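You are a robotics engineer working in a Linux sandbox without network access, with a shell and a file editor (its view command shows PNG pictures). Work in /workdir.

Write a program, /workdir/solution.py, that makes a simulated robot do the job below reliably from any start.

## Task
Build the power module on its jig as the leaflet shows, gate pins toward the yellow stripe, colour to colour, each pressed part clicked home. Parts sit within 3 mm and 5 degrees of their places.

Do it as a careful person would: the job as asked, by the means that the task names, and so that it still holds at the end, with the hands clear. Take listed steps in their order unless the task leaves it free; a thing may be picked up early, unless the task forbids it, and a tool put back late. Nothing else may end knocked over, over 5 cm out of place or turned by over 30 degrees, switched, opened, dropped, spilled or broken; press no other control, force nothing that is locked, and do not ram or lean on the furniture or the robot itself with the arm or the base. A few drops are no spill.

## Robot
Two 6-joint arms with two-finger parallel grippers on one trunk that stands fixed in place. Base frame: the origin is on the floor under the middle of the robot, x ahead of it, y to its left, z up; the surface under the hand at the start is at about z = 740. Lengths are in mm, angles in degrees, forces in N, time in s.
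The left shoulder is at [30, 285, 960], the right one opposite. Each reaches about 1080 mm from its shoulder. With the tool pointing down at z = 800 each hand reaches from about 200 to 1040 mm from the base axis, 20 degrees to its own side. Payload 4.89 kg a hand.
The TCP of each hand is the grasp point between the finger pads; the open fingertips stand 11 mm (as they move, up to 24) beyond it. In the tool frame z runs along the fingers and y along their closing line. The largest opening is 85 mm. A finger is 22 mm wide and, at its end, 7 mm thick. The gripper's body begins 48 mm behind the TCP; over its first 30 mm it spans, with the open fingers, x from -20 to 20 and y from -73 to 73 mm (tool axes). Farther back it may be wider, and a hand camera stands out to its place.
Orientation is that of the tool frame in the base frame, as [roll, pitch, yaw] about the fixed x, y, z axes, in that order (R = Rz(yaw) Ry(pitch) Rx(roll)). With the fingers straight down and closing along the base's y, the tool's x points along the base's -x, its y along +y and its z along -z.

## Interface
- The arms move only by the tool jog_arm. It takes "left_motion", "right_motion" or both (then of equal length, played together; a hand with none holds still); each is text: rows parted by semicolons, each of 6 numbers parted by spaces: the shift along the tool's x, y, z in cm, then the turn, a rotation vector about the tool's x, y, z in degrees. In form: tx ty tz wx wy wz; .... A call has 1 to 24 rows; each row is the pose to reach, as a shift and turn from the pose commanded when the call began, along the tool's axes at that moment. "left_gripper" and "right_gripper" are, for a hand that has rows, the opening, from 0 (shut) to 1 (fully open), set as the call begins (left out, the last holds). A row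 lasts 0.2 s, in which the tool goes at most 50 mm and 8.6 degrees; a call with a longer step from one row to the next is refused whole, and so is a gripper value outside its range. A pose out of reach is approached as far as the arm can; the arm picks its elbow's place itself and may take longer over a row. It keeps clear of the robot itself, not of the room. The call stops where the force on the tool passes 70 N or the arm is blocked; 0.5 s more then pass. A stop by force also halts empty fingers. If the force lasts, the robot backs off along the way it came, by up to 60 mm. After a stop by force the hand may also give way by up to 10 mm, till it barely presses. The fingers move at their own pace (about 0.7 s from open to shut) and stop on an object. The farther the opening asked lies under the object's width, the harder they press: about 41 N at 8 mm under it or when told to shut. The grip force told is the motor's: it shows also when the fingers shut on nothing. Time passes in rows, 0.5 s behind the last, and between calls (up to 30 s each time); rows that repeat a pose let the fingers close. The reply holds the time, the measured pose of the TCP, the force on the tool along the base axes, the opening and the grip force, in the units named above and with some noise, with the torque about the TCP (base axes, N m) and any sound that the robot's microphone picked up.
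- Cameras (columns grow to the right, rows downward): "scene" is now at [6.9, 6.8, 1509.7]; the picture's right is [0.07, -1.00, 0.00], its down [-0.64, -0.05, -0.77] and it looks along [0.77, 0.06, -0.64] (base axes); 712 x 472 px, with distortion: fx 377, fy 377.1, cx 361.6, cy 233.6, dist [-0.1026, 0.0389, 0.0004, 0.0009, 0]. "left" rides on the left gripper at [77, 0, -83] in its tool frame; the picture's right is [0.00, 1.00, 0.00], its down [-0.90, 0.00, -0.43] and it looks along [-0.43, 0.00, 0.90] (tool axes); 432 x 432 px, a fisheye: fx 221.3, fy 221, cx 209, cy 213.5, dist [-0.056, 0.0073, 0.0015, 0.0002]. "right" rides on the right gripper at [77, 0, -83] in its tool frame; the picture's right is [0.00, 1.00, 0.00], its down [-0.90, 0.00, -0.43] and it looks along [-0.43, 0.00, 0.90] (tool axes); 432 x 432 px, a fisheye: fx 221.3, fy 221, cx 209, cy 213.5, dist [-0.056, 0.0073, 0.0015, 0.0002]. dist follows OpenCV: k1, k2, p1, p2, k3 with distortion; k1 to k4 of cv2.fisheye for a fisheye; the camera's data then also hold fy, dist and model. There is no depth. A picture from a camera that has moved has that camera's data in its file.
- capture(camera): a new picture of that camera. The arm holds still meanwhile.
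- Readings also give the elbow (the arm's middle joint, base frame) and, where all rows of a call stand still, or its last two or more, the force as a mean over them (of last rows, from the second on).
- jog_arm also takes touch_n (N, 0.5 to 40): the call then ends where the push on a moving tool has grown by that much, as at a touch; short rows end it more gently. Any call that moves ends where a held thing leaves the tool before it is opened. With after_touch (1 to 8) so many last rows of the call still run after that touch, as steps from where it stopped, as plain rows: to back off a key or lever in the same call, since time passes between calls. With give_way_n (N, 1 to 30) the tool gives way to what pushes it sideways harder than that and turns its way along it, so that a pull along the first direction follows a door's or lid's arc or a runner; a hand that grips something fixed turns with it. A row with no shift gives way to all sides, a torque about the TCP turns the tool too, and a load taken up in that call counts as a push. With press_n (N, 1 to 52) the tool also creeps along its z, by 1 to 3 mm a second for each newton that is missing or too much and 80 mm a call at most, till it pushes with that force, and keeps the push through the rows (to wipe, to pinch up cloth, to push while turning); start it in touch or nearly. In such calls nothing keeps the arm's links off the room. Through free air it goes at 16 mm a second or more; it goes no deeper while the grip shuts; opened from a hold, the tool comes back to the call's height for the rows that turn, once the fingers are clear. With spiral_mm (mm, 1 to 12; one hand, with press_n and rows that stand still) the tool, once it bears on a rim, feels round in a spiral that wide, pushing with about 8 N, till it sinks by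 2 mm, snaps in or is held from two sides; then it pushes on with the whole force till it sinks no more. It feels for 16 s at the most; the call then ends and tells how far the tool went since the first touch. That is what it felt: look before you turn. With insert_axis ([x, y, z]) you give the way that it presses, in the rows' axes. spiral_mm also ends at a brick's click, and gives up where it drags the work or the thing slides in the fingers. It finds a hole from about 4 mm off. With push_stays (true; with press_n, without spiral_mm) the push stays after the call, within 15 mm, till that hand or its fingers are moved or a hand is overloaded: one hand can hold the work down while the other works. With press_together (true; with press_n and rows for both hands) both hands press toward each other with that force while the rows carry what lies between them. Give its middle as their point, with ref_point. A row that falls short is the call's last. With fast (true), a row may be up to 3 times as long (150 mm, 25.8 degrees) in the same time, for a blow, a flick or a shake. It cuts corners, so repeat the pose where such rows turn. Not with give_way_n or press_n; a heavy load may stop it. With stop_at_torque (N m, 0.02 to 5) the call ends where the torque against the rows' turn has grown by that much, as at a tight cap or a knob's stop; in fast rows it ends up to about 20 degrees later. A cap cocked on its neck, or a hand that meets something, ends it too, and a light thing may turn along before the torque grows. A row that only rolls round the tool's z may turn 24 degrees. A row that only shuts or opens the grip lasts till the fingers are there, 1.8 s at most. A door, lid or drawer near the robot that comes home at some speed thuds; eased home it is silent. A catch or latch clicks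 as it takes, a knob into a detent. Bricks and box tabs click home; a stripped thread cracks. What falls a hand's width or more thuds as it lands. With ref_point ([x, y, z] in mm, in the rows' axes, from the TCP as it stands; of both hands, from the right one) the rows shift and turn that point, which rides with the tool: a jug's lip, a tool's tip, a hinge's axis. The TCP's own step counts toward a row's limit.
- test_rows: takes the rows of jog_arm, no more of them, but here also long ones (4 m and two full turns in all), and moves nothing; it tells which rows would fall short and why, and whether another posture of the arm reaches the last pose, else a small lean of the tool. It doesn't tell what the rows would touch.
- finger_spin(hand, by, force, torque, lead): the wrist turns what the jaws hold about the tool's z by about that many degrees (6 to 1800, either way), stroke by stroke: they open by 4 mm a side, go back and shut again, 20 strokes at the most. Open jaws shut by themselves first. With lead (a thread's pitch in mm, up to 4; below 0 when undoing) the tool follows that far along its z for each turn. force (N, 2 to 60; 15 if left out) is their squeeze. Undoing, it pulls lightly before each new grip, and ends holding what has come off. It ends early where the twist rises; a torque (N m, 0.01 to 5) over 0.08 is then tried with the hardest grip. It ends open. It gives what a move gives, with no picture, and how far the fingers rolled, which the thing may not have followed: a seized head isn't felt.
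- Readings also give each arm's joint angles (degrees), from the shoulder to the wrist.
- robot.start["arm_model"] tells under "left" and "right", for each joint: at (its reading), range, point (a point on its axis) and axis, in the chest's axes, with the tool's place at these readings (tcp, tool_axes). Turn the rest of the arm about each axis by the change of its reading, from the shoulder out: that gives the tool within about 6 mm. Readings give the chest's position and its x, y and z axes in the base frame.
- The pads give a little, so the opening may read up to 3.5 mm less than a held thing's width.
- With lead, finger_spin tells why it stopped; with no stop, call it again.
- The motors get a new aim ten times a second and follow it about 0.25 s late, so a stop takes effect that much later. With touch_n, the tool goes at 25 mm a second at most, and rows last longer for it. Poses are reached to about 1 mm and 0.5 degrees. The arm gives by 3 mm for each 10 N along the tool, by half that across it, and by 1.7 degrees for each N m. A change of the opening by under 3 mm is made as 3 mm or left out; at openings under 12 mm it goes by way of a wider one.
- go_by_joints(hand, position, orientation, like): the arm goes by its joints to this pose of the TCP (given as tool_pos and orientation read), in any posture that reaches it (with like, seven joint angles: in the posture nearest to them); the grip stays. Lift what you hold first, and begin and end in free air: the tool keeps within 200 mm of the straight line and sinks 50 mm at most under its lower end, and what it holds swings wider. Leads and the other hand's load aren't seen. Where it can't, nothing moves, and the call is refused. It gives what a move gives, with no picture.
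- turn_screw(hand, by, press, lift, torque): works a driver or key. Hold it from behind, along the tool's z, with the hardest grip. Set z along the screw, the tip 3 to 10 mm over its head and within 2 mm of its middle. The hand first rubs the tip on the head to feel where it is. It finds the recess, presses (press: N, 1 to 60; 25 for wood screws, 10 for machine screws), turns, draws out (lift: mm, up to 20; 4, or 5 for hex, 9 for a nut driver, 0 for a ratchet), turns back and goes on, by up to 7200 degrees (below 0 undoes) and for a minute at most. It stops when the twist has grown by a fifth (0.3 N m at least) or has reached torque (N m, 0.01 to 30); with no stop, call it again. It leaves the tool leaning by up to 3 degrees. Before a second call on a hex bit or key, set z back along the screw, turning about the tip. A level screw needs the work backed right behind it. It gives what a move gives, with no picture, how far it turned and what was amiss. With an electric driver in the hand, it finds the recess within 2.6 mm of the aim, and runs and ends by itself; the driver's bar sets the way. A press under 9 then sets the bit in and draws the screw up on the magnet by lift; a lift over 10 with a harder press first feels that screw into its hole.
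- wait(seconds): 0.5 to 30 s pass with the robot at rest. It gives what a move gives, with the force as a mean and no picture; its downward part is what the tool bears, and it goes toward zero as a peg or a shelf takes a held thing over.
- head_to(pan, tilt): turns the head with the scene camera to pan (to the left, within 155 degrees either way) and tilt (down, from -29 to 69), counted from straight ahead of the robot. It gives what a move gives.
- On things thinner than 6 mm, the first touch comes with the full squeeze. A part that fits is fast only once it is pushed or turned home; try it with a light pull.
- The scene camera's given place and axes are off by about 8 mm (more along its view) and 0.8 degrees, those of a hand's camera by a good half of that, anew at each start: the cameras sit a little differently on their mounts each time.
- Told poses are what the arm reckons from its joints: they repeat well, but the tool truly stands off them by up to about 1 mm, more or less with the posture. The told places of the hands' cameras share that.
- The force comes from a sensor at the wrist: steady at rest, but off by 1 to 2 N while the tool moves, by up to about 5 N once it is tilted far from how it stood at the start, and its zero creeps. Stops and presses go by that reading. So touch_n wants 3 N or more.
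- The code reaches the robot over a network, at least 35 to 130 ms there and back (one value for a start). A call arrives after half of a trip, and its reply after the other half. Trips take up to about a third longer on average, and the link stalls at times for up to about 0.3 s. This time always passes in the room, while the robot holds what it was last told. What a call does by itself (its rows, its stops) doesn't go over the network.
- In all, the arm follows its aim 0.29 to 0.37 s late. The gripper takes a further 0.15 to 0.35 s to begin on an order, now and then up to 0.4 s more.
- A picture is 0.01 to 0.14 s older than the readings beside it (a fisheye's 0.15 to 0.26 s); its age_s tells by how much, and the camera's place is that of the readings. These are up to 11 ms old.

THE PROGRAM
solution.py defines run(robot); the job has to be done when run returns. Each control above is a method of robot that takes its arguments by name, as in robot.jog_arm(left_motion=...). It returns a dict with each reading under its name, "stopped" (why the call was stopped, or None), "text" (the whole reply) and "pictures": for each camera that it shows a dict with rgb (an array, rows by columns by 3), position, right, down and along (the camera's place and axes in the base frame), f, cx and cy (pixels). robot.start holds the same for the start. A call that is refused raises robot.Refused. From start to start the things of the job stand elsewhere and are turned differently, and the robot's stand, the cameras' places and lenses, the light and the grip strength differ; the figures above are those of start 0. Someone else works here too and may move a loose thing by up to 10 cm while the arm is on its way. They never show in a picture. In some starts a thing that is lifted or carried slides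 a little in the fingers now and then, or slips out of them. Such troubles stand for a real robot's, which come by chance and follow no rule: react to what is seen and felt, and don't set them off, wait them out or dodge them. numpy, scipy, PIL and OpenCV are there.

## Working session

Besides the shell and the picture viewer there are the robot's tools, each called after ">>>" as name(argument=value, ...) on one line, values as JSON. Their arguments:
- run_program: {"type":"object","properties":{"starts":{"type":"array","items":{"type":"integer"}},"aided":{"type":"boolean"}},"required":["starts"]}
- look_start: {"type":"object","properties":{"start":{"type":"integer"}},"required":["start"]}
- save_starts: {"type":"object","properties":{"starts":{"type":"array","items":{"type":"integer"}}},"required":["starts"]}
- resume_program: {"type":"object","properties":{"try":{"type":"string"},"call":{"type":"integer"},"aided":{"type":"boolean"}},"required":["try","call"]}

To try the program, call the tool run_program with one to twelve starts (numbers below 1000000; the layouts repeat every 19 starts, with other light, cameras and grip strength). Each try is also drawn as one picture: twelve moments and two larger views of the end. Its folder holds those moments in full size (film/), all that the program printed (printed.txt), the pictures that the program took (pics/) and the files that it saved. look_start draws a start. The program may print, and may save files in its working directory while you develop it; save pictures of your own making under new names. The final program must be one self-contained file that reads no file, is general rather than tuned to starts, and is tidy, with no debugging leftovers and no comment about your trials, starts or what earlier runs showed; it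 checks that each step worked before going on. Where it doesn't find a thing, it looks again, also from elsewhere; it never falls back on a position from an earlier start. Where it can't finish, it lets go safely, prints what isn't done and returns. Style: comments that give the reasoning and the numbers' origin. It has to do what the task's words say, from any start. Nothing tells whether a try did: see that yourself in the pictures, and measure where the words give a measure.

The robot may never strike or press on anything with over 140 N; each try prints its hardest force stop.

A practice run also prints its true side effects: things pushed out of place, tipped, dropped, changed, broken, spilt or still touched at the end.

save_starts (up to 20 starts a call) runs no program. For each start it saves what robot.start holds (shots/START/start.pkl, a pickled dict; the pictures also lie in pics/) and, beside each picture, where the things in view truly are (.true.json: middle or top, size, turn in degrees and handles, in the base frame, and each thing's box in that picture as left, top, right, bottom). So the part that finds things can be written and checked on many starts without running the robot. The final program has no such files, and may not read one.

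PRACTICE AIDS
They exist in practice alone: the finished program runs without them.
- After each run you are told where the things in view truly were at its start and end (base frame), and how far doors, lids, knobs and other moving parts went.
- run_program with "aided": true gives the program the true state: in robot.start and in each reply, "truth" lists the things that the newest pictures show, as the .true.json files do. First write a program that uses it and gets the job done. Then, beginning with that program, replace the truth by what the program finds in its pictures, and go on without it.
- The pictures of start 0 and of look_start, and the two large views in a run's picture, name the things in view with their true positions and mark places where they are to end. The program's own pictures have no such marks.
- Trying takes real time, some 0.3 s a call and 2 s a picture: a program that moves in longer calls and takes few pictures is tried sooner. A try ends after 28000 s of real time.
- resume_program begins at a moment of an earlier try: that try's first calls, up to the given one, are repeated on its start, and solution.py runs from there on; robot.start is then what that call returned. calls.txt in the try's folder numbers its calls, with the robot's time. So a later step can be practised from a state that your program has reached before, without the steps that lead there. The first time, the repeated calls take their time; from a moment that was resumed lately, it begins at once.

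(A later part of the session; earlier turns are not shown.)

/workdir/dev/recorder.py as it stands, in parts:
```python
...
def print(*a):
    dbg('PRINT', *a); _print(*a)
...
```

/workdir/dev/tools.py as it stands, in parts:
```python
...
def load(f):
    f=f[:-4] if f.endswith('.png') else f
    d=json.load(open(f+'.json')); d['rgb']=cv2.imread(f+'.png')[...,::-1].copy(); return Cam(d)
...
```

```bash
cd /workdir; cat src/b_parts.py; cat dev/m2.py dev/recorder.py dev/snap.py dev/d.sh dev/build.sh; cat /tmp/lg.py
```

```text
# ---------------------------------------------------------------------------------------------- parts

# Colours as multiples of the bench's grey in the same picture, which cancels the light and the colour cast.
COLOURS = {name: np.array(rgb, np.float32) for name, rgb in {
    'bench': (1.0, 1.0, 1.0), 'black': (.55, .54, .55), 'hole': (.25, .25, .24), 'well': (.62, .60, .50),
    'cream': (1.95, 1.92, 1.62), 'silver': (1.85, 1.85, 1.85), 'jig': (.76, 1.07, 1.42),
    'yellow': (2.05, 1.70, .45), 'brass': (1.70, 1.30, .40), 'copper': (1.85, 1.02, .52),
    'orange': (2.10, 1.10, .45), 'green': (.58, 1.35, .68), 'red': (1.55, .45, .45), 'blue': (.48, .80, 1.65),
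    'pink': (2.05, 1.27, 1.40), 'pad': (.55, .52, .48), 'finger': (.27, .26, .24), 'rust': (.95, .48, .22),
}.items()}


class Solid:
    """A convex prism along z.  A `mark` is only seen (a hole, a label); anything else is also in the way."""

    def __init__(self, outline, z0, z1, colour, mark=False):
        outline = np.array(outline, float)
        count = len(outline)
        self.colour, self.mark = colour, mark
        self.corners = np.array([(*xy, z) for z in (z0, z1) for xy in outline])
        sides = unit(np.cross(np.roll(self.corners[:count], -1, 0) - self.corners[:count], Z))
        self.normals = np.vstack([sides, Z, -Z])
        self.offsets = np.r_[np.sum(sides * self.corners[:count], 1), z1, -z0]
        self.low, self.high = self.corners.min(0), self.corners.max(0)
        self.edges = []             # (one end, other end, normals of the two faces, seen only as an outline)
        for i in range(count):
            j = (i + 1) % count
            self.edges.append((self.corners[count + i], self.corners[count + j], sides[i], Z, False))
            if z1 - z0 > 0.5:
                self.edges.append((self.corners[i], self.corners[j], sides[i], -Z, False))
                self.edges.append((self.corners[j], self.corners[count + j], sides[i], sides[j], count > 4))


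def box(x, y, width, depth, z0, z1, colour, mark=False):
    return Solid([(x + i * width / 2, y + j * depth / 2) for i, j in ((-1, -1), (1, -1), (1, 1), (-1, 1))],
                 z0, z1, colour, mark)


def rod(x, y, diameter, z0, z1, colour, mark=False):
    angles = np.radians(np.arange(0, 360, 22.5))
    return Solid(np.c_[x + diameter / 2 * np.cos(angles), y + diameter / 2 * np.sin(angles)], z0, z1, colour, mark)


def patch(x, y, width, depth, z, colour):
    return box(x, y, width, depth, z - 0.05, z + 0.05, colour, mark=True)


def spot(x, y, diameter, z, colour):
    return rod(x, y, diameter, z - 0.05, z + 0.05, colour, mark=True)


class Shape:
    """A set of solids, with points along their edges for fitting it to pictures."""

    def __init__(self, solids, spacing=2.5):
        self.solids = solids
        self.corners = np.vstack([s.corners for s in solids])
        self.low, self.high = self.corners.min(0).round(1), self.corners.max(0).round(1)
        self.middle = (self.low + self.high) / 2
        self.radius = float(np.linalg.norm(self.high - self.middle))
        rows = []
        for solid in solids:
            for a, b, normal_1, normal_2, outline in solid.edges:
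                count = max(1, round(np.linalg.norm(b - a) / spacing))
                rows += [(a + (b - a) * (i + 1) / (count + 1), unit(b - a), normal_1, normal_2, outline)
                         for i in range(count)]
        self.points, self.tangents, self.normals_1, self.normals_2, self.outline = map(np.array, zip(*rows))


class Grip:
    """Two opposite faces of a box: `axis` (0, 1 or 2) is the closing line, `low` and `high` are its corners.

    `offsets` are the places along the faces that the pads may take, `spin` turns the box about the part's z.
    A grip that is only `for_carrying` holds the part well enough to move it, but not to press it home.
    """

    def __init__(self, axis, low, high, offsets=range(-14, 15, 2), spin=0, for_carrying=False):
        low, high, R = np.array(low, float), np.array(high, float), turn(Z, spin)[:3, :3]
        self.line, self.middle, self.width = R[:, axis], R @ (low + high) / 2, high[axis] - low[axis]
        self.offsets, self.for_carrying = np.array(offsets, float), for_carrying
        spans = [np.arange(a + 0.5, b) - (a + b) / 2 if i != axis else [0] for i, (a, b) in enumerate(zip(low, high))]
        self.face = np.array(list(itertools.product(*spans))) @ R.T         # a point for each square millimetre


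# The ways a part can rest, as the turn from upright.
UPRIGHT, ON_FRONT, ON_END, UPSIDE_DOWN = np.eye(4), turn(X, 90), turn(Y, 90), turn(X, 180)
ANY_REST = (ON_FRONT, UPRIGHT, ON_END, UPSIDE_DOWN)


class Kind(Shape):
    """A kind of part, modelled as it stands in the module: origin under its middle, x along the module."""

    def __init__(self, name, solids, colour, count=1, grips=(), rests=(UPRIGHT,), turns=(0,), risers=(0,),
                 spacing=2.5, shades=()):
        super().__init__(solids, spacing)
        self.name, self.count, self.grips = name, count, grips
        self.large = self.radius > 50
        self.colour = colour        # the colour by which it is spotted
        self.rests = rests          # how it may be found lying
        self.turns = turns          # turns about its z that leave it the same
        self.shades = shades        # (normal, dark points, light points, least contrast) that tell its top from its bottom
        self.risers = risers        # heights above the bench at which it may be found

    def resting(self, rest, x, y, yaw, height=0.0):
        """The pose of the part at rest with its middle over (x, y)."""
        middle = apply(rest, self.middle)
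        lowest = min(apply(rest, s.corners)[:, 2].min() for s in self.solids if not s.mark)
        return shift(x, y, BENCH_Z + height) @ turn(Z, yaw) @ shift(-middle[0], -middle[1], -lowest) @ rest


def cap_shades(width, depth, seam):
    """A cap is hollow below, which is 70 % darker, and has a seam near its top, which is 6 % darker."""
    hollow = np.outer(np.linspace(-5, 5, 9), X)
    shades = [(-Z, hollow, hollow + (depth / 2 - 1.5) * Y, 0.25)]
    for normal, along, half, span in ((Y, X, depth / 2, width / 2), (X, Y, width / 2, depth / 2)):
        for side in (-1, 1):
            line = side * half * normal + np.outer(np.linspace(2 - span, span - 2, 15), along) + seam * Z
            shades.append((side * normal, line, np.vstack([line - 1.4 * Z, line + 1.4 * Z]), 0.03))
    return shades


# All sizes below are measured in calibrated close-ups of the parts.
PITCH = 42.2                                                    # between the three bays
BAYS = (-PITCH, 0.0, PITCH)
POSTS = [(x, y) for x in (-88.0, 88.0) for y in (16.0, -16.0)]  # the jig's four pins
BAY_Y, HEADER_Y, TERMINAL_X, LUG_Y, LID_Y = 4.7, -22.9, 68.6, 10.2, 6.2
BED_Z, FRAME_Z, FLOOR_Z, FRAME_TOP, LID_TOP = 18.0, 21.0, 23.0, 39.0, 45.0     # heights over the bench
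COVER_COLOURS = ('orange', 'green', 'yellow')                   # the lid's patches from left to right
HALF_TURN, ANY_TURN = (0, 180), (0, 90, 180, 270)

JIG = Kind('jig', [box(0, 0, 242, 110.2, 0, 10, 'jig'), box(0, 0, 193.6, 41.7, 10, BED_Z, 'silver'),
                   patch(0, -47.9, 190, 12.4, 10.2, 'yellow')]
           + [rod(x, y, 5, BED_Z, 40, 'well') for x, y in POSTS], 'jig', spacing=8)
BASEPLATE = Kind('baseplate', [box(0, 0, 194, 52, 0, 5, 'silver')] + [spot(x, y, 6, 5, 'hole') for x, y in POSTS],
                 'silver', grips=[Grip(1, (-97, -26, 0), (97, 26, 5), (0, -10, 10, -20, 20))],
                 turns=HALF_TURN, risers=(12, 0), spacing=6)
FRAME = Kind('frame', [box(0, 0, 150, 59, 0, 18, 'cream'), box(0, 0, 201, 59, 0, 10, 'cream')]
             + [patch(x, BAY_Y, 39, 43, 18, 'well') for x in BAYS]
             + [patch(x, HEADER_Y, 18.8, 7.8, 18, 'well') for x in BAYS]
             + [patch(x, BAY_Y, 8.8, 18.8, 18, 'well') for x in (-TERMINAL_X, TERMINAL_X)]
             + [patch(-TERMINAL_X, -11.8, 9, 8, 18, 'red'), patch(TERMINAL_X, -11.8, 9, 8, 18, 'blue')]
             + [spot(x, y, 10.6, 10, 'hole') for x, y in POSTS],
             'cream', grips=[Grip(1, (-75, -29.5, 0), (75, 29.5, 18), (0, -20, 20))], spacing=6)
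BUSHING = Kind('bushing', [rod(0, 0, 9.8, 0, 8, 'brass'), rod(0, 0, 13.8, 8, 18, 'brass')]
               + [spot(0, 0, 6, z, 'hole') for z in (0, 18)],
               'brass', count=4, grips=[Grip(0, (-6.9, -2, 8), (6.9, 2, 18), spin=spin) for spin in (0, 45, 90, 135)]
               + [Grip(2, (-4, -4, 0), (4, 4, 18), for_carrying=True)],
               rests=(ON_FRONT, UPRIGHT, UPSIDE_DOWN), turns=ANY_TURN, spacing=1.5)
SUBSTRATE = Kind('substrate', [box(0, 0, 38, 42, 0, 1.5, 'silver'), patch(0, 0, 34.6, 38.6, 1.6, 'copper'),
                               box(0, LUG_Y, 14, 2.5, 1.5, 37, 'copper')]
                 + [patch(x, y, w, d, 1.8, 'black') for x in (-8.5, 8.5) for y, w, d in ((-11, 10, 10), (0, 8, 5))],
                 'copper', count=3, spacing=3,
                 grips=[Grip(axis, (-7, LUG_Y - 1.25, 12), (7, LUG_Y + 1.25, 37), for_carrying=axis == 0) for axis in (1, 0)])
TERMINALS = [Kind(colour + ' terminal', [box(0, 0, 8, 18, 0, 24, colour), box(0, 0, 2, 14, 24, 38, 'copper')],
                  colour, grips=[Grip(axis, (-4, -9, 0), (4, 9, 24)) for axis in (0, 1)],
                  rests=(UPRIGHT, ON_END, ON_FRONT), turns=HALF_TURN, spacing=2)
             for colour in ('red', 'blue')]
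HEADER = Kind('header', [box(0, 0, 18, 7, 0, 19, 'black')]
              + [box(x, 0, 1.6, 1.6, 19, 26, 'brass') for x in (-5.0, -1.67, 1.67, 5.0)],
              'black', count=3, grips=[Grip(axis, (-9, -3.5, 0), (9, 3.5, 19)) for axis in (0, 1)]
              + [Grip(2, (-6, -3.5, 0), (6, 3.5, 26), for_carrying=True)],
              rests=(ON_FRONT, UPRIGHT, ON_END), turns=HALF_TURN, spacing=2)
LID = Kind('lid', [box(0, 0, 125.4, 47, 0, 6, 'black')]
           + [patch(x, 8.7, 16.8, 5.4, 6, 'hole') for x in BAYS]
           + [patch(x, -3.9, 22.4, 7.5, 6, colour) for x, colour in zip(BAYS, COVER_COLOURS)],
           'black', grips=[Grip(1, (-62, -23.5, 0), (62, 23.5, 6), (-PITCH / 2, PITCH / 2))], risers=(12, 0),
           spacing=4)
COVERS = [Kind(colour + ' cover', [box(0, 0, 22, 11, 0, 19, colour)], colour,
               grips=[Grip(axis, (-11, -5.5, 0), (11, 5.5, 19), for_carrying=axis == 2) for axis in (0, 1, 2)],
               rests=ANY_REST, turns=HALF_TURN, spacing=2, shades=cap_shades(22, 11, 16.3))
          for colour in COVER_COLOURS]
BAR = Kind('shorting bar', [box(0, 0, 109, 11, 0, 12, 'pink')], 'pink',
           grips=[Grip(1, (-54, -5.5, 0), (54, 5.5, 12), (0, -PITCH / 2, PITCH / 2))], turns=HALF_TURN, spacing=4)
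KINDS = [FRAME, BASEPLATE, LID, BAR, SUBSTRATE, *COVERS, *TERMINALS, BUSHING, HEADER]     # the plainest to see first


class Body:
    """A shape somewhere in the room."""

    def __init__(self, shape, T):
        self.shape, self.T = shape, T
        self.rivals = []            # other poses that its picture allows

    @property
    def middle(self):
        return apply(self.T, self.shape.middle)


def fingertip(opening):
    """How far the fingertips stand beyond the TCP: each swings on a 57 mm link, from 11 (open) to 24.2."""
    return 24.2 - 57.15 + math.sqrt(57.15 ** 2 - (opening / 2 - 6) ** 2)


@functools.lru_cache(maxsize=None)
def hand_shapes(opening):
    """What a hand's camera sees of its own hand: the two pads, and generous boxes that hide the rest."""
    tip, half = fingertip(opening), opening / 2
    pads, rest = [], [box(0, 0, 50, 180, -90, -44, None)]
    for side in (-1, 1):
        pads.append(box(0, side * (half + 3.2), 22, 6.4, tip - 38, tip - 3.7, 'finger'))
        rest.append(box(0, side * (half + 10.5), 24, 8, tip - 38, tip - 10, None))
        rest.append(box(0, side * (half + 17), 42, 42, -60, tip - 32, None))
    return Shape(pads), Shape(rest, spacing=100)


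def extra(r): return [l for l in r['text'].split('\n') if not l.startswith(('time','left_','right_','chest','head pan','left joints','right joints'))]
def snapshot(b, n):
    sc = b.scene; ref = lambda x: (KINDS.index(x.shape) if x.shape in KINDS else -1, x.T) if isinstance(x.shape, Kind) else (tuple(x.shape.high), x.T)
    _pk.dump(dict(n=n, call=len(_REC.log) - 1, hands=[(h.mounts, h.mount_error) for h in b.hands], outline=sc.outline,
        **{k: [ref(x) for x in getattr(sc, k)] for k in ('module', 'loose', 'props', 'strays')}, easel=ref(sc.easel)), open('snap%d.pkl' % n, 'wb'))
def run(robot):
    b = Builder(robot); b.get_bearings()
    dbg('missing', [k.name for k in KINDS if b.scene.missing(k)])
    try:
        for n, seat in enumerate(SEATS[:LAST]):
            snapshot(b, n); dbg('=====', n, seat.kind.name)
            b.fit_part(seat)
    except Setback as e: print('FAILED', n, e)
    snapshot(b, LAST)
    for hand in b.hands[::-1]:
        b.hover(hand, b.scene.module[0].middle, 200); b.look(hand)
    for h in b.hands: b.park(h)
LAST = 19
import pickle as _pk, traceback as _tb, time as _time
class _Rec:
    def __init__(s, robot):
        s._r, s.start, s.Refused, s.log, s.t = robot, robot.start, robot.Refused, [], 0.0
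        s.log.append(('start', {}, s._strip(robot.start)))
    def _strip(s, r):
        r = dict(r); r['pictures'] = {k: {a: b for a, b in p.items() if a != 'rgb'} for k, p in r.get('pictures', {}).items()}
        return r
    def __getattr__(s, name):
        def call(**kw):
            try: r = getattr(s._r, name)(**kw)
            except s._r.Refused as e:
                s.log.append((name, kw, {'refused': str(e)})); raise
            s.log.append((name, kw, s._strip(r))); s.t = r.get('time', s.t)
            return r
        return call
_inner = run
_REC = None
def dbg(*a):
    _DBG.append('[%d %.0fs] ' % (len(_REC.log) - 1, _REC.t) + ' '.join(str(np.round(x, 2)) if isinstance(x, (np.ndarray, float)) else str(x) for x in a))
_DBG = []
_print = print
def print(*a):
    dbg('PRINT', *a); _print(*a)
def run(robot):
    global _REC
    np.set_printoptions(precision=2, suppress=True, linewidth=200)
    _REC = _Rec(robot); t0 = _time.process_time()
    try: _inner(_REC)
    except Exception: print('CRASH', _tb.format_exc()[-900:])
    finally:
        dbg('cpu', _time.process_time() - t0)
        _pk.dump(_REC.log, open('log.pkl', 'wb')); open('dbg.txt', 'w').write('\n'.join(_DBG) + '\n')
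exec(open('/workdir/dev/lib.py').read()); exec(open('/workdir/dev/replay.py').read())
def load_snap(run,n):
    F=Fake(run); b=Builder(F); d=pickle.load(open(F.d+'/snap%d.pkl'%n,'rb'))
    def body(r):
        if isinstance(r[0],tuple): return plain_block(r[1],2*r[0][0],2*r[0][1],r[0][2])
        return Body(JIG if r[0]<0 else KINDS[r[0]],r[1])
    for k in ('module','loose','props','strays'): setattr(b.scene,k,[body(r) for r in d[k]])
    b.scene.easel=body(d['easel']); b.scene.outline=d['outline']
    for h,(m,e) in zip(b.hands,d['hands']): h.mounts=m; h.mount_error=e; mean=np.mean(m,0); h.mount=pose(Rotation.from_matrix(mean[:3,:3]).as_matrix(),mean[:3,3])
    return F,b
def view_at(F,b,i):
    while F.log[i][0]!='capture': i-=1
    side=F.log[i][1]['camera']; j=i
    while side+'_opening' not in F.log[j][2]: j-=1
    return b.scene.balanced(b.hands[side=='right'].view(F.reply(i)['pictures'][side],F.log[j][2][side+'_opening']))
#!/bin/bash
# compact dbg: d.sh run from to [extra grep -v args]
r=$1; a=$2; b=$3; shift 3
awk -v a=$a -v b=$b '{n=substr($1,2)+0; if(n>=a && n<=b) print}' /workdir/runs/$r/dbg.txt | grep -v -e '  rival' "$@" | cut -d' ' -f1,3- | sed 's/  */ /g; s/\[ /[/g; s/ \]/]/g; s/-\?0\. /0 /g; s/-\?0\.\]/0]/g; s/^\[//' | cut -c1-150
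#!/bin/bash
# usage: dev/build.sh [main.py]  -> solution.py (with recorder, unless main is "final")
cd /workdir
python - "$@" <<'P'
import sys,glob
parts=[open(f).read().rstrip('\n') for f in sorted(glob.glob('src/*.py'))]
if sys.argv[1:]!=['final']:
    parts+=[open(f).read().rstrip('\n') for f in sys.argv[1:]]+[open('dev/recorder.py').read().rstrip('\n')]
open('solution.py','w').write('\n\n\n'.join(parts)+'\n')
P
python -c "compile(open('/workdir/solution.py').read(),'s','exec')" && wc -l solution.py
import pickle,sys,numpy as np
L=pickle.load(open('/workdir/runs/%s/log.pkl'%sys.argv[1],'rb'))
side=sys.argv[4] if len(sys.argv)>4 else 'left'
for i in range(int(sys.argv[2]),int(sys.argv[3])+1):
    n,kw,r=L[i]
    k={a:(b if not a.endswith('motion') else '%d rows, last %s'%(b.count(';')+1,' '.join('%.2f'%float(v) for v in b.split(';')[-1].split()))) for a,b in kw.items()}
    ex=[l for l in r.get('text','').split('\n') if not l.startswith(('time','left_','right_','chest','head pan','left joints','right joints'))]
    print(i,n[:3],k,r.get('time'),r.get(side+'_tool_pos'),r.get(side+'_orientation'),'F',r.get(side+'_force'),r.get(side+'_opening'),r.get(side+'_finger_force'),[e[:150] for e in ex])
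```

```bash
cd /workdir; cat src/c_vision.py
```

```text
# ---------------------------------------------------------------------------------------------- seeing

PIXEL_GRID = np.stack(np.meshgrid(np.linspace(0.04, 0.96, 30), np.linspace(0.04, 0.96, 30)), -1).reshape(-1, 2)
SHADED_BENCH = 0.8              # beside a part, the bench shows between 0.6 and 1 of its brightness
MISFIT = 4.0                    # a colour that is two tolerances off counts as simply different


def told_pose(picture):
    u, _, vt = np.linalg.svd(np.array([picture['right'], picture['down'], picture['along']], float).T)
    return pose(u @ vt, picture['position'])


def trace(origin, rays, bodies):
    """Cast rays into the models: the distance to the first hit and the colour there (nan: not known)."""
    depth = np.full(len(rays), np.inf)
    colour = np.full((len(rays), 3), SHADED_BENCH, np.float32)
    for body in bodies:
        start, local = apply(inverse(body.T), origin), rays @ body.T[:3, :3]
        for solid in body.shape.solids:
            to_middle = (solid.low + solid.high) / 2 - start
            size = np.sum((solid.high - solid.low) ** 2) / 4
            near = np.flatnonzero((local @ to_middle) ** 2 >= to_middle @ to_middle - size)
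            if not len(near):
                continue
            slope = local[near] @ solid.normals.T
            with np.errstate(divide='ignore', invalid='ignore'):
                reach = (solid.offsets - solid.normals @ start) / slope
            entering = np.where(slope < 0, reach, -np.inf)
            enter, leave = entering.max(1), np.where(slope >= 0, reach, np.inf).min(1)
            hit = (enter < leave) & (enter > 0) & (enter < depth[near])
            depth[near[hit]] = enter[hit]
            if solid.colour is None:
                colour[near[hit]] = np.nan
            else:                   # the light comes from above: an upright face is half as bright, or less if it shines
                up = np.clip(solid.normals @ body.T[2, :3], 0, 1)[entering[hit].argmax(1), None]
                shade = 0.38 + 0.66 * up ** 3 if solid.colour == 'brass' else 0.5 + 0.5 * up
                colour[near[hit]] = COLOURS[solid.colour] * shade
    return depth, colour


class View:
    """One picture with the pose of its camera, and the hand in front of it."""

    def __init__(self, picture, T, tool=None, opening=0.0):
        self.T, self.tool, self.opening = T, tool, opening
        self.image = picture['rgb'].astype(np.float32)
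        self.size = np.array(self.image.shape[1::-1])
        self.focal = np.array([picture['f'], picture['fy']])
        self.centre = np.array([picture['cx'], picture['cy']])
        self.lens, self.fisheye = np.array(picture['dist'], float), picture['model'] == 'fisheye'

    @property
    def eye(self):
        return self.T[:3, 3]

    @property
    def hand(self):
        return [] if self.tool is None else [Body(s, self.tool) for s in hand_shapes(round(self.opening * 5) / 5)]

    def project(self, points, T=None):
        T = self.T if T is None else T
        q, k = (points - T[:3, 3]) @ T[:3, :3], self.lens
        if self.fisheye:
            radius = np.maximum(np.hypot(q[..., 0], q[..., 1]), 1e-9)
            angle = np.arctan2(radius, q[..., 2])
            scale = angle * np.polyval([k[3], k[2], k[1], k[0], 1], angle ** 2) / radius
            return q[..., :2] * scale[..., None] * self.focal + self.centre
        a, b = q[..., 0] / q[..., 2], q[..., 1] / q[..., 2]
        r2 = a * a + b * b
        scale = np.polyval([k[4], k[1], k[0], 1], r2)
        return np.stack([a * scale + 2 * k[2] * a * b + k[3] * (r2 + 2 * a * a),
                         b * scale + 2 * k[3] * a * b + k[2] * (r2 + 2 * b * b)], -1) * self.focal + self.centre

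    def rays(self, pixels):
        matrix = np.array([[self.focal[0], 0, self.centre[0]], [0, self.focal[1], self.centre[1]], [0, 0, 1]])
        undistort = cv2.fisheye.undistortPoints if self.fisheye else cv2.undistortPoints
        flat = undistort(np.ascontiguousarray(pixels, float).reshape(-1, 1, 2), matrix, self.lens).reshape(-1, 2)
        return unit(np.c_[flat, np.ones(len(flat))]) @ self.T[:3, :3].T

    def shows(self, pixels, margin=3):
        """Whether pixels lie in the picture; a fisheye is black beyond 220 pixels from its middle."""
        inside = np.all((pixels > margin) & (pixels < self.size - 1 - margin), -1)
        return inside & (np.linalg.norm(pixels - self.centre, axis=-1) < 220 - margin) if self.fisheye else inside

    def sample(self, pixels):
        pixels = pixels.astype(np.float32)
        return cv2.remap(self.image, pixels[..., 0], pixels[..., 1], cv2.INTER_CUBIC)

    def balance(self, bodies, area):
        """Scale the colours so that the bench, as seen inside `area` beside the known things, is (1, 1, 1)."""
        pixels = PIXEL_GRID * self.size
        pixels = pixels[self.shows(pixels)]
        rays = self.rays(pixels)
        points = self.eye + rays * ((BENCH_Z - self.eye[2]) / np.minimum(rays[:, 2:], -1e-6))
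        bare = np.isinf(trace(self.eye, rays, self.hand + bodies)[0])
        inside = bare & np.all((points[:, :2] > area[0]) & (points[:, :2] < area[1]), 1)
        colours = self.sample(pixels[None, inside if inside.sum() > 10 else bare])[0]
        self.image /= np.maximum(np.median(colours, 0), 1)
        return self


# Fine fit: the picture is compared with the ray-traced model on short lines across the model's edges.

STEP = 0.5                      # pixels between the samples of such a line
LINE = np.arange(-6, 6.1, STEP)
BLUR = cv2.getGaussianKernel(9, 0.9 / STEP).T       # the cameras blur by about 0.9 pixels


def slopes(profiles):
    smooth = cv2.filter2D(profiles, -1, BLUR, borderType=cv2.BORDER_REPLICATE)
    return np.gradient(smooth, axis=1)


def peak(scores):
    """Index of each row's maximum, refined by a parabola and counted from the row's middle."""
    rows, best = np.arange(len(scores)), np.clip(scores.argmax(1), 1, scores.shape[1] - 2)
    left, middle, right = scores[rows, best - 1], scores[rows, best], scores[rows, best + 1]
    fraction = np.clip((left - right) / np.minimum(2 * (left - 2 * middle + right), -1e-9), -1, 1)
    return best, best + fraction - scores.shape[1] // 2


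class Edges:
    """Where a picture shows the edges of a body, searched within `reach` pixels of where they should be."""

    def __init__(self, view, body, others, reach):
        shape, R = body.shape, body.T[:3, :3]
        self.view = view
        to_eye = unit(apply(inverse(body.T), view.eye) - shape.points)
        front_1, front_2 = np.sum(shape.normals_1 * to_eye, 1) > 0, np.sum(shape.normals_2 * to_eye, 1) > 0
        points = apply(body.T, shape.points)
        pixels = view.project(points)
        chosen = np.flatnonzero(np.where(shape.outline, front_1 != front_2, front_1 | front_2)
                                & view.shows(pixels, reach + 4))
        bodies = [body] + [b for b in view.hand if b.shape is not shape] + [b for b in others if b is not body]
        if len(chosen):
            sight = points[chosen] - view.eye
            chosen = chosen[trace(view.eye, unit(sight), bodies)[0] > np.linalg.norm(sight, axis=1) - 0.5]
        self.points, self.pixels, self.across = shape.points[chosen], pixels[chosen], np.zeros((len(chosen), 2))
        self.weights, self.expected = np.zeros(len(chosen)), 0
        if len(chosen):
            along = unit(view.project(points[chosen] + 0.1 * shape.tangents[chosen] @ R.T) - self.pixels)
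            self.across = along[:, ::-1] * (-1, 1)
            self.search(along, bodies, reach)

    def search(self, along, bodies, reach):
        view, count = self.view, len(self.pixels)
        lines = self.pixels[:, None] + (LINE[:, None] + np.array([-STEP, STEP])[:, None, None, None] / 4) \
            * self.across[:, None]
        model = trace(view.eye, view.rays(lines), bodies)[1].reshape(2, count, len(LINE), 3).mean(0)
        known = ~np.isnan(model[:, 6:-6]).any((1, 2))
        model = slopes(cv2.filter2D(np.nan_to_num(model, nan=0.3), -1, BLUR, borderType=cv2.BORDER_REPLICATE))
        window = np.exp(-LINE ** 2 / 8)[:, None]            # heeds the two pixels on either side of the edge
        template = model * window
        strength = np.sqrt(np.sum(template * model, (1, 2)))
        extra = int(reach / STEP) + 1
        wide = np.arange(-len(LINE) // 2 + 1 - extra, len(LINE) // 2 + 1 + extra) * STEP
        lines = self.pixels[:, None] + wide[:, None] * self.across[:, None]
        seen = slopes(sum(view.sample(lines + side * along[:, None]) for side in (-0.8, 0, 0.8)) / 3)

        def correlate(profiles):
            windows = np.lib.stride_tricks.sliding_window_view(profiles, len(LINE), axis=1)
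            return windows, np.einsum('nkcl,nlc->nk', windows, template)

        windows, scores = correlate(seen)
        best, offset = peak(scores)
        # The window pulls the peak toward a neighbouring edge; the model matched with itself tells by how much.
        own = peak(correlate(np.pad(model, ((0, 0), (3, 3), (0, 0))))[1])[1]
        rows = np.arange(count)
        energy = np.sqrt(np.sum(windows[rows, best] ** 2 * window.T, (1, 2)))
        likeness = scores[rows, best] / np.maximum(energy * strength, 1e-9)
        useful = known & (strength > 0.06) & (np.abs(own) < 1)
        found = useful & (likeness > 0.6) & (energy > 0.25 * strength) & (np.abs(offset) < extra - 0.5)
        self.pixels = self.pixels + ((offset - own) * STEP)[:, None] * self.across
        self.weights = found * np.clip(np.minimum(energy, strength) / 0.25, 0, 1) * likeness ** 2
        self.expected = int(useful.sum())

    def errors(self, T, camera=None):
        return np.sum((self.view.project(apply(T, self.points), camera) - self.pixels) * self.across, 1)

    def residuals(self, T, camera=None):
        return (self.errors(T, camera) * self.weights)[self.weights > 0]


def solve(residuals, count, reach):
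    """Robust least squares from zero; errors beyond a sixth of the search's reach count less and less."""
    return least_squares(residuals, np.zeros(count), loss='cauchy', f_scale=reach / 6, max_nfev=25, xtol=1e-3).x


# How far a fit may stray, as (x, y, z, about x, about y, about z); zero holds that freedom fast.
FLAT = (5, 5, 0, 0, 0, 10)
HELD_FAST = (0, 0, 0, 0, 0, 0)
FREE = (5, 5, 5, 10, 10, 10)


def fit(body, views, others, spread, axes=np.eye(3), reaches=(4, 2.5, 1.5), riders=()):
    """The pose that lays the edges of a body, and of the `riders` fixed to it, on those in the views.

    Also returns the share of the edges that agree.
    """
    spread, group = np.array(spread, float), [body, *riders]
    free, change = spread > 0, np.zeros(6)
    others = [b for b in others if b not in group]

    def motion(step):
        total = change.copy()
        total[free] += step
        return nudged(np.eye(4), np.r_[axes @ total[:3], axes @ total[3:]], body.middle)

    for reach in reaches:
        moved = [Body(b.shape, motion(0) @ b.T) for b in group]
        edge_sets = [(Edges(view, now, moved + others, reach), b.T) for view in views for b, now in zip(group, moved)]

        def residuals(step):
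            M = motion(step)        # straying by the whole spread weighs like one edge point 0.3 pixels off
            return np.concatenate([edges.residuals(M @ T) for edges, T in edge_sets]
                                  + [0.3 * (change[free] + step) / spread[free]])

        if free.any():
            change[free] += solve(residuals, free.sum(), reach)
    M = motion(0)
    found = sum(np.sum((edges.weights > 0) & (np.abs(edges.errors(M @ T)) < 1)) for edges, T in edge_sets)
    return M @ body.T, found / max(8, sum(edges.expected for edges, _ in edge_sets))


def shading(body, view):
    """Evidence from the faint marks that face the camera: from -1 for each that is absent to 1 for each that shows."""
    evidence = 0.0
    for normal, dark, light, contrast in body.shape.shades:
        dark, light = apply(body.T, np.array(dark, float)), apply(body.T, np.array(light, float))
        facing = (body.T[:3, :3] @ normal) @ unit(view.eye - dark.mean(0))
        if facing > 0.4:
            dark, light = (view.sample(view.project(points)[None]).mean() for points in (dark, light))
            evidence += facing * np.clip((1 - dark / light) / contrast - 1, -1, 1)
    return evidence


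# Coarse search: the picture is laid flat on the bench and matched with the parts' coloured silhouettes.

# Least and most brightness of the dull colours, as multiples of the bench's.  Black parts shine up to 0.7.
SHADES = {'bench': (0.80, 1.25), 'black': (0.1, 0.68), 'well': (0.15, 0.8), 'hole': (0.05, 0.55),
          'cream': (1.25, 2.6), 'silver': (1.33, 2.6), 'pink': (0.75, 2.1)}


def misfit(image, name):
    """How unlike a colour each pixel is.  Shade and a blur with grey are forgiven, a wrong hue is not."""
    colour, light = COLOURS[name], image.mean(-1)
    darkest, brightest = SHADES.get(name, (0.25 * colour.mean(), 1.35 * colour.mean()))
    tint, tints = colour / colour.mean() - 1, image - light[..., None]
    depth = np.clip(tints @ tint / (tint @ tint + 1e-3), 0.5 * light, 1.4 * light)
    tolerance = 0.03 + 0.05 * light + 0.08 * depth * np.linalg.norm(tint)
    return np.minimum(np.sum((tints - depth[..., None] * tint) ** 2, -1) / tolerance ** 2
                      + ((light - np.clip(light, darkest, brightest)) / (0.02 + 0.06 * light)) ** 2, MISFIT)


class Flat:
    """Part of a view, projected on the bench.  Columns run along the base's x, rows along its y."""

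    def __init__(self, view, middle, reach, step, hiding=()):
        self.view, self.low, self.step = view, np.array(middle[:2], float) - reach, step
        x, y = np.meshgrid(*(low + np.arange(0, 2 * reach, step) for low in self.low))
        self.points = np.stack([x, y, np.full_like(x, BENCH_Z)], -1).astype(float)
        pixels = view.project(self.points)
        self.valid = view.shows(pixels).astype(np.uint8)
        rays = unit(self.points[1::3, 1::3] - view.eye)
        hidden = np.isfinite(trace(view.eye, rays.reshape(-1, 3), view.hand)[0]).reshape(rays.shape[:2])
        self.valid[cv2.dilate(cv2.resize(hidden.astype(np.uint8), x.shape[::-1]), np.ones((5, 5))) > 0] = 0
        for body in hiding:
            self.hide(body)
        self.image = self.evened(view.sample(pixels))
        self.misfit = functools.lru_cache(maxsize=None)(lambda name: misfit(self.image, name))

    def evened(self, image):
        """The image without the soft shadows and the sheen, which spread over 20 mm and more."""
        light = image.mean(-1)
        grey = (self.valid > 0) & (np.ptp(image, axis=-1) < 0.15 * light) & (light > 0.7) & (light < 1.35)
        small = cv2.resize(np.dstack([image, np.ones_like(light)]) * grey[..., None], None, fx=0.25, fy=0.25,
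                           interpolation=cv2.INTER_AREA)
        small = cv2.GaussianBlur(small, (0, 0), 20 / self.step / 4) + 0.005
        return image / cv2.resize(small[..., :3] / small[..., 3:], light.shape[::-1])

    def cells(self, points):
        """Where points in the room fall in this image, as (column, row)."""
        eye = self.view.eye
        scale = (eye[2] - BENCH_Z) / np.maximum(eye[2] - points[..., 2:], 1)
        return (eye[:2] + (points[..., :2] - eye[:2]) * scale - self.low) / self.step

    def paint(self, image, body, value_of, corner=(0, 0)):
        """Fill the outline of each of the body's solids, the highest last."""
        placed = [(apply(body.T, solid.corners), solid) for solid in body.shape.solids]
        for corners, solid in sorted(placed, key=lambda item: item[0][:, 2].max() + item[1].mark):
            if not solid.mark or body.T[2, 2] > 0.5:
                cells = self.cells(corners) - corner
                middle = cells.mean(0)          # the fill takes in its border: draw it in by 0.4 cells
                cells -= 0.4 * unit(cells - middle)
                cv2.fillConvexPoly(image, cv2.convexHull(np.round(cells * 16).astype(np.int32)), value_of(solid),
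                                   shift=4)

    def silhouette(self, body, grown=0.0):
        mask = np.zeros_like(self.valid)
        self.paint(mask, body, lambda solid: 1)
        return cv2.dilate(mask, np.ones((2 * round(grown / self.step) + 1,) * 2)) > 0

    def hide(self, body):
        self.valid[self.silhouette(body, 1.5)] = 0

    def gain(self, name):
        """From -1 where the bench shows to +1 where this colour does; 0 where neither or nothing is seen."""
        return ((self.misfit('bench') - self.misfit(name)) * self.valid / MISFIT).astype(np.float32)

    def in_sight(self, body):
        """The share of a body's outline that this view shows."""
        whole = cv2.contourArea(cv2.convexHull(self.cells(apply(body.T, body.shape.corners)).astype(np.float32)))
        return np.count_nonzero(self.silhouette(body) * self.valid) / whole

    def likeness(self, body):
        """How far the body's outline is filled with its colours (1) rather than with bare bench (-1)."""
        names = sorted({solid.colour for solid in body.shape.solids})
        labels = np.zeros_like(self.valid)
        self.paint(labels, body, lambda solid: names.index(solid.colour) + 1)
        return sum(self.gain(name)[labels == i + 1].sum() for i, name in enumerate(names)) \
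            / max(1, np.count_nonzero(labels * self.valid))

    def seeds(self, kind):
        """Middles of the patches that have the kind's colour and could be as large as it."""
        sizes, footprint = np.sort(kind.high - kind.low), np.prod((kind.high - kind.low)[:2])
        mask = (self.gain(kind.colour) > 0.3).astype(np.uint8)
        mask = cv2.morphologyEx(mask, cv2.MORPH_CLOSE, np.ones((3, 3)))
        _, _, stats, middles = cv2.connectedComponentsWithStats(mask)
        return [self.low + middle * self.step for area, middle in zip(stats[1:, 4] * self.step ** 2, middles[1:])
                if 0.2 * footprint < area < 6 * sizes[1] * sizes[2]]

    def match(self, kind, seed, rests=None, slack=None):
        """The best resting poses of a kind near a seed: a list of (explained mm2, share explained, pose)."""
        names = sorted({solid.colour for solid in kind.solids})
        half = int((1.45 * kind.radius + 6) / self.step) + 2
        slack = int((0.35 * kind.radius + 3 if slack is None else slack) / self.step) + 1
        middle = np.round((seed - self.low) / self.step).astype(int)
        maps = [cv2.getRectSubPix(np.pad(self.gain(name), 1), (2 * (half + slack) + 1,) * 2, tuple(middle + 1.0))
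                for name in names]
        ring_map = -np.maximum(maps[names.index(kind.colour)], 0)       # its colour must not go on around it
        eye, results = self.view.eye, []
        for rest, height in itertools.product(rests or kind.rests, kind.risers):
            shrink = 1 - (apply(kind.resting(rest, 0, 0, 0, height), kind.middle)[2] - BENCH_Z) / (eye[2] - BENCH_Z)
            place = eye[:2] + (self.low + middle * self.step - eye[:2]) * shrink

            def tried(yaw):
                T = kind.resting(rest, *place, yaw, height)
                labels = np.zeros((2 * half + 1,) * 2, np.uint8)
                self.paint(labels, Body(kind, T), lambda solid: names.index(solid.colour) + 1, middle - half)
                ring = (cv2.dilate(labels, np.ones((5, 5))) > 0) & (labels == 0)
                score = sum(cv2.matchTemplate(gain, mask.astype(np.float32), cv2.TM_CCORR) for gain, mask in
                            [(ring_map, ring)] + [(gain, labels == i + 1) for i, gain in enumerate(maps)])
                _, best, _, cell = cv2.minMaxLoc(score)
                T = shift(*(np.array(cell) - slack) * self.step * shrink, 0) @ T
                return best * self.step ** 2, best / max(1, np.count_nonzero(labels)), T, yaw

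            span = 360 if abs(rest[2, 2]) < 0.5 else (kind.turns + (360,))[1]
            coarse = 15 if kind.radius < 40 else 7.5
            best = max(map(tried, np.arange(0, span, coarse)), key=lambda r: r[0])
            yaws = [best[3] + d for d in (0, -coarse / 3, coarse / 3)]
            for turned in range(0, span, 180 if kind.large else 90):    # the sides of a part may differ little
                results.append(max((tried(yaw + turned) for yaw in yaws), key=lambda r: r[0])[:3])
        return sorted(results, key=lambda r: -r[0])
```

```bash
cd /workdir; grep -n -e PRINT -e '=====' runs/016_start10/dbg.txt | cut -c1-150 | head -40; echo; grep -n -e PRINT -e '=====' runs/016_start18/dbg.txt | cut -c1-150| head -30; echo;  grep -n -e PRINT -e '=====' runs/016_start7/dbg.txt | cut -c1-150| head -30
```

```text
61:[55 101s] ===== 0 baseplate
73:[77 176s] ===== 1 frame
85:[97 212s] ===== 2 bushing
108:[131 276s] ===== 3 bushing
140:[167 348s] ===== 4 bushing
153:[176 369s] PRINT the fingers did not close on the bushing as they should
188:[226 463s] ===== 5 bushing
220:[277 566s] ===== 6 substrate
231:[298 603s] ===== 7 substrate
242:[320 645s] ===== 8 substrate
251:[337 674s] PRINT the left arm stopped on its way: out of reach
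252:[341 678s] PRINT the left arm stopped on its way: out of reach
253:[345 682s] PRINT the left arm stopped on its way: out of reach
254:[349 686s] PRINT the left arm stopped on its way: out of reach
255:[353 690s] PRINT the left arm stopped on its way: out of reach
256:[357 693s] PRINT the left arm stopped on its way: out of reach
257:[361 697s] PRINT the left arm stopped on its way: out of reach
258:[365 701s] PRINT the left arm stopped on its way: out of reach
259:[369 705s] PRINT the left arm stopped on its way: out of reach
260:[373 709s] PRINT the left arm stopped on its way: out of reach
261:[377 713s] PRINT the left arm stopped on its way: out of reach
262:[381 717s] PRINT the left arm stopped on its way: out of reach
263:[383 719s] PRINT FAILED 8 gave up
264:[383 719s] PRINT CRASH Traceback (most recent call last):

70:[55 97s] ===== 0 baseplate
89:[91 201s] ===== 1 frame
101:[111 234s] ===== 2 bushing
125:[147 305s] ===== 3 bushing
148:[181 368s] ===== 4 bushing
176:[215 430s] ===== 5 bushing
208:[270 528s] ===== 6 substrate
219:[292 564s] ===== 7 substrate
230:[312 596s] ===== 8 substrate
236:[314 601s] PRINT the substrate is no longer where it was
247:[337 642s] ===== 9 red terminal
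249:[337 642s] PRINT the left arm has no clear way
251:[339 644s] PRINT the left arm has no clear way
253:[341 646s] PRINT the left arm has no clear way
255:[343 648s] PRINT the left arm has no clear way
257:[345 650s] PRINT the left arm has no clear way
259:[347 652s] PRINT the left arm has no clear way
261:[349 654s] PRINT the left arm has no clear way
263:[351 656s] PRINT the left arm has no clear way
265:[353 658s] PRINT the left arm has no clear way
267:[355 660s] PRINT the left arm has no clear way
269:[357 662s] PRINT the left arm has no clear way
271:[359 664s] PRINT the left arm has no clear way
272:[361 666s] PRINT FAILED 9 gave up
273:[361 666s] PRINT CRASH Traceback (most recent call last):

64:[55 99s] ===== 0 baseplate
76:[76 169s] ===== 1 frame
88:[98 210s] ===== 2 bushing
112:[135 273s] ===== 3 bushing
119:[145 294s] PRINT the left arm has no clear way
120:[146 296s] PRINT FAILED 3 the left arm stopped on its way: out of reach
121:[146 296s] PRINT CRASH Traceback (most recent call last):
```

```bash
cd /workdir; cat > /tmp/jt.py <<'E'
import pickle,sys,numpy as np
L=pickle.load(open('/workdir/runs/%s/log.pkl'%sys.argv[1],'rb'))
side=sys.argv[4] if len(sys.argv)>4 else 'left'
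for i in range(int(sys.argv[2]),int(sys.argv[3])+1):
    n,kw,r=L[i]
    if n=='capture': print(i,'cap'); continue
    m=kw.get(side+'_motion','')
    ex=[l for l in r.get('text','').split('\n') if not l.startswith(('time','left_','right_','chest','head pan','left joints','right joints'))]
    print(i,m.count(';')+1,{k:v for k,v in kw.items() if 'motion' not in k},r.get(side+'_tool_pos'),r.get(side+'_orientation'),r.get(side+'_joint angles'),[e[:200] for e in ex if 'reach' in e or 'stop' in e][:1])
E
python /tmp/jt.py 016_start10 329 340; echo; python /tmp/jt.py 016_start18 326 340; echo; dev/d.sh 016_start7 135 146;  python /tmp/jt.py 016_start7 138 146; python -c "
import pickle
L=pickle.load(open('/workdir/runs/016_start7/log.pkl','rb'));print(L[0][2]['arm_model']['left']['range'])"
```

```text
329 13 {} [885.1, 13.4, 858.5] [180.0, 15.1, 90.2] [14.0, 67.6, 0.0, 27.7, 99.2, 75.3, -75.4] []
330 2 {} [884.6, 13.8, 832.9] [180.0, 15.0, 90.2] [14.0, 68.4, 0.0, 29.8, 102.0, 75.4, -75.3] []
331 cap
332 1 {} [885.7, 13.7, 832.0] [180.0, 15.0, 90.2] [14.0, 68.7, 0.0, 29.4, 101.9, 75.4, -75.3] []
333 21 {'touch_n': 3.5} [884.9, 13.7, 808.0] [180.0, 15.1, 90.2] [14.0, 69.6, 0.0, 31.1, 104.5, 75.4, -75.3] ["stopped in row 20 (left hand): the force on the tool changed by as much as was asked; the commanded pose now lies on the row's line, as far along as the tool got"]
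334 1 {'left_gripper': 0.16470588235294117} [885.0, 13.7, 808.0] [-180.0, 15.1, 89.7] [14.0, 69.8, 0.0, 30.8, 104.2, 75.4, -75.8] []
335 1 {} [885.2, 13.9, 839.3] [-180.0, 15.0, 89.7] [14.0, 68.4, 0.0, 28.8, 100.9, 75.4, -75.8] []
336 5 {'left_gripper': 0.0} [882.7, 9.4, 839.4] [179.6, 0.2, 90.2] [18.1, 80.9, 0.0, 1.2, 82.5, 90.0, -71.7] []
337 2 {} [882.6, 9.2, 839.5] [179.6, 0.2, 90.2] [18.1, 80.9, 0.0, 1.2, 82.5, 90.0, -71.7] ['left hand out of reach, approached as far as the arm can: row 1 (row 1: joint 3 at its end (1 is at the shoulder); short by 6.0 mm and 1.0 degrees)']
338 1 {} [881.8, 9.1, 849.7] [179.5, 0.2, 90.2] [18.2, 80.2, 0.0, 1.2, 82.0, 89.9, -71.7] []
339 1 {} [881.9, 9.3, 849.7] [179.4, 0.3, 90.2] [18.1, 80.2, 0.0, 1.2, 82.0, 89.9, -71.7] []
340 1 {} [881.9, 9.3, 849.7] [179.4, 0.3, 90.2] [18.1, 80.2, 0.0, 1.2, 82.0, 89.9, -71.7] []

326 7 {} [885.7, 12.8, 869.4] [180.0, 14.8, 90.2] [14.1, 67.9, 0.0, 25.5, 97.1, 75.7, -75.2] []
327 2 {} [885.7, 13.9, 833.5] [180.0, 14.8, 90.4] [14.0, 68.7, 0.0, 29.1, 101.6, 75.7, -75.2] []
328 cap
329 1 {} [885.6, 13.1, 831.9] [-179.9, 14.8, 89.8] [14.1, 69.0, 0.0, 28.8, 101.3, 75.7, -75.6] []
330 21 {'touch_n': 3.5} [885.3, 13.2, 808.3] [-180.0, 14.8, 89.9] [14.1, 69.9, 0.0, 30.4, 103.9, 75.7, -75.6] ["stopped in row 20 (left hand): the force on the tool changed by as much as was asked; the commanded pose now lies on the row's line, as far along as the tool got"]
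331 1 {'left_gripper': 0.16470588235294117} [885.3, 13.2, 808.3] [-180.0, 14.8, 89.9] [14.1, 69.9, 0.0, 30.4, 103.9, 75.6, -75.6] []
332 1 {} [884.9, 13.4, 840.1] [-180.0, 14.8, 89.9] [14.1, 68.5, 0.0, 28.6, 100.7, 75.7, -75.6] []
333 5 {'left_gripper': 0.0} [883.0, 8.5, 839.1] [179.7, 0.5, 89.9] [18.1, 80.8, 0.0, 1.5, 82.7, 89.6, -72.0] []
334 2 {} [883.0, 8.8, 835.9] [179.8, 0.4, 89.9] [18.1, 81.0, 0.0, 1.6, 82.9, 89.7, -72.0] []
335 10 {'touch_n': 3.5} [883.8, 8.3, 823.6] [179.7, 0.0, 89.9] [18.2, 81.6, 0.0, 2.2, 84.0, 90.1, -71.9] ["stopped in row 9 (left hand): the force on the tool changed by as much as was asked; the commanded pose now lies on the row's line, as far along as the tool got"]
336 8 {'press_n': 6} [883.8, 8.3, 823.3] [179.7, 0.0, 89.9] [18.2, 81.2, 0.0, 3.0, 84.5, 90.1, -71.9] []
337 1 {} [882.0, 9.0, 850.1] [179.3, 0.2, 89.9] [18.2, 79.7, 0.0, 2.3, 82.7, 90.0, -71.9] []
338 1 {} [882.1, 9.1, 849.6] [179.4, 0.2, 89.9] [18.2, 79.7, 0.0, 2.3, 82.7, 90.0, -71.9] []
339 1 {} [882.1, 9.1, 849.6] [179.4, 0.2, 89.9] [18.2, 79.7, 0.0, 2.3, 82.7, 90.0, -71.9] []
340 1 {} [882.1, 9.1, 849.6] [179.4, 0.2, 89.9] [18.2, 79.7, 0.0, 2.3, 82.7, 90.0, -71.9] []

135 HOME True
135 ===== 3 bushing
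135 plan bushing stops 1 left w 13.8 lean 30.0 60.0 to [700 -16. 740] merit 2.31 16
138 plan bushing stops 1 left w 13.8 lean 45.0 45.0 to [700 -16. 740] merit 2.37 20
142 hover fit True [1.23] 1.7 [698.72 -17.83 746.9]
144 at grasp False [0.21 -0.02 0.13] [0.22 0.2 -0.02]
145 PRINT the left arm has no clear way
146 PRINT FAILED 3 the left arm stopped on its way: out of reach
146 PRINT CRASH Traceback (most recent call last):
146 cpu 58.59
138 cap
139 1 {} [643.7, -73.9, 822.0] [-179.9, 0.0, 44.9] [30.2, 46.6, 0.0, 72.0, 118.6, 90.0, -104.9] []
140 22 {'left_gripper': np.float64(0.26823529411764707)} [714.5, -11.7, 822.3] [-179.8, -44.8, -159.4] [15.9, 76.9, 0.0, 13.2, 51.6, 65.0, 27.7] []
141 2 {} [715.3, -11.3, 812.9] [-179.7, -44.9, -159.6] [15.9, 77.6, 0.0, 13.1, 52.1, 65.1, 27.5] []
142 cap
143 9 {'touch_n': 3.5} [714.9, -12.5, 777.7] [-179.8, -45.2, -161.5] [16.2, 82.5, 0.0, 8.0, 50.9, 66.0, 26.0] []
144 6 {'touch_n': 3.5} [714.7, -12.5, 765.7] [-179.8, -45.2, -161.5] [16.2, 82.5, 0.0, 9.7, 52.7, 66.0, 26.0] []
145 1 {'left_gripper': 0.0} [714.6, -12.5, 765.7] [179.5, -45.0, -161.0] [16.3, 83.1, 0.0, 8.5, 52.1, 66.3, 26.5] []
146 2 {} [713.1, -10.9, 829.3] [-179.6, -44.8, -161.6] [16.2, 80.4, 0.0, 4.7, 46.0, 66.1, 26.1] ['left hand out of reach, approached as far as the arm can: row 2 (row 2: joint 3 at its end (1 is at the shoulder); short by 21.0 mm and 0.0 degrees)']
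[[-170.0, 170.0], [-95.0, 112.0], [0.0, 0.0], [2.0, 164.0], [-66.0, 273.0], [-170.0, 170.0], [-175.0, 175.0]]
```

```bash
cd /workdir; for s in 9 12 15; do echo == $s; n=$(grep -n '===== 13' runs/016_start$s/dbg.txt | cut -d: -f1); tail -n +$n runs/016_start$s/dbg.txt | grep -v rival | cut -c1-170 | awk '!s[substr($0,index($0,"]"))]++' | head -24; done; cat dev/lib.py | head -60
```

```text
== 9
[432 766s] ===== 13 header
[432 766s] PRINT no way was found to take the header
[456 787s] PRINT FAILED 13 gave up
[463 809s] cpu 74.7
== 12
[436 837s] ===== 13 header
[436 837s] PRINT no way was found to take the header
[460 859s] PRINT FAILED 13 gave up
[467 883s] cpu 72.17
== 15
[437 836s] ===== 13 header
[437 836s] PRINT no way was found to take the header
[461 861s] PRINT FAILED 13 gave up
[468 878s] cpu 81.68
import glob,os,pickle,json,time,sys
for _f in sorted(glob.glob('/workdir/src/*.py')): exec(compile(open(_f).read(),_f,'exec'))
np.set_printoptions(precision=2,suppress=True,linewidth=170)
def loadpic(f):
    f=f[:-4] if f.endswith('.png') else f
    d=json.load(open(f+'.json')); d['rgb']=cv2.imread(f+'.png')[...,::-1].copy(); return d
def save(im,f='/tmp/a.png'): cv2.imwrite(f,np.ascontiguousarray(im[...,::-1]))
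def grid(ims,n):
    h=max(i.shape[0] for i in ims); w=max(i.shape[1] for i in ims)
    G=np.zeros((h*((len(ims)+n-1)//n),w*n,3),np.uint8)
    for k,i in enumerate(ims): G[k//n*h:k//n*h+i.shape[0],k%n*w:k%n*w+i.shape[1]]=i
    return G
def u8(im): return np.ascontiguousarray(np.clip(im*105,0,255).astype(np.uint8))
def overlay(view,bodies,others=(),centre=None,half=None,size=400,text='',reach=1.5):
    px=view.project(apply(bodies[0].T,bodies[0].shape.corners))
    c=(px.min(0)+px.max(0))/2 if centre is None else centre
    h=max(np.ptp(px,axis=0).max()*.7,25) if half is None else half
    k=size/2/h; M=np.array([[k,0,size/2-k*c[0]],[0,k,size/2-k*c[1]]])
    im=u8(cv2.warpAffine(view.image,M,(size,size),flags=cv2.INTER_CUBIC))
    for b in bodies:
        e=Edges(view,b,[o for o in list(others)+list(bodies) if o is not b],reach); p=view.project(apply(b.T,e.points))@M[:,:2].T+M[:,2]
        for q,w,er in zip(p,e.weights,e.errors(b.T)): cv2.circle(im,(int(q[0]*16),int(q[1]*16)),20,(0,255,0) if w>0 and abs(er)<1 else (255,0,255),-1,cv2.LINE_AA,4)
    cv2.putText(im,text,(3,15),0,.5,(255,255,0),1,cv2.LINE_AA); return im
def yaw_of(T):
    a=T[:3,0] if abs(T[2,0])<.7 else -T[:3,2]
    return math.degrees(math.atan2(a[1],a[0]))
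def descr(b): return '%s %s yaw %.1f up %s'%(getattr(b.shape,'name','?'),b.middle.round(2),yaw_of(b.T),b.T[2,:3].round(2))
```

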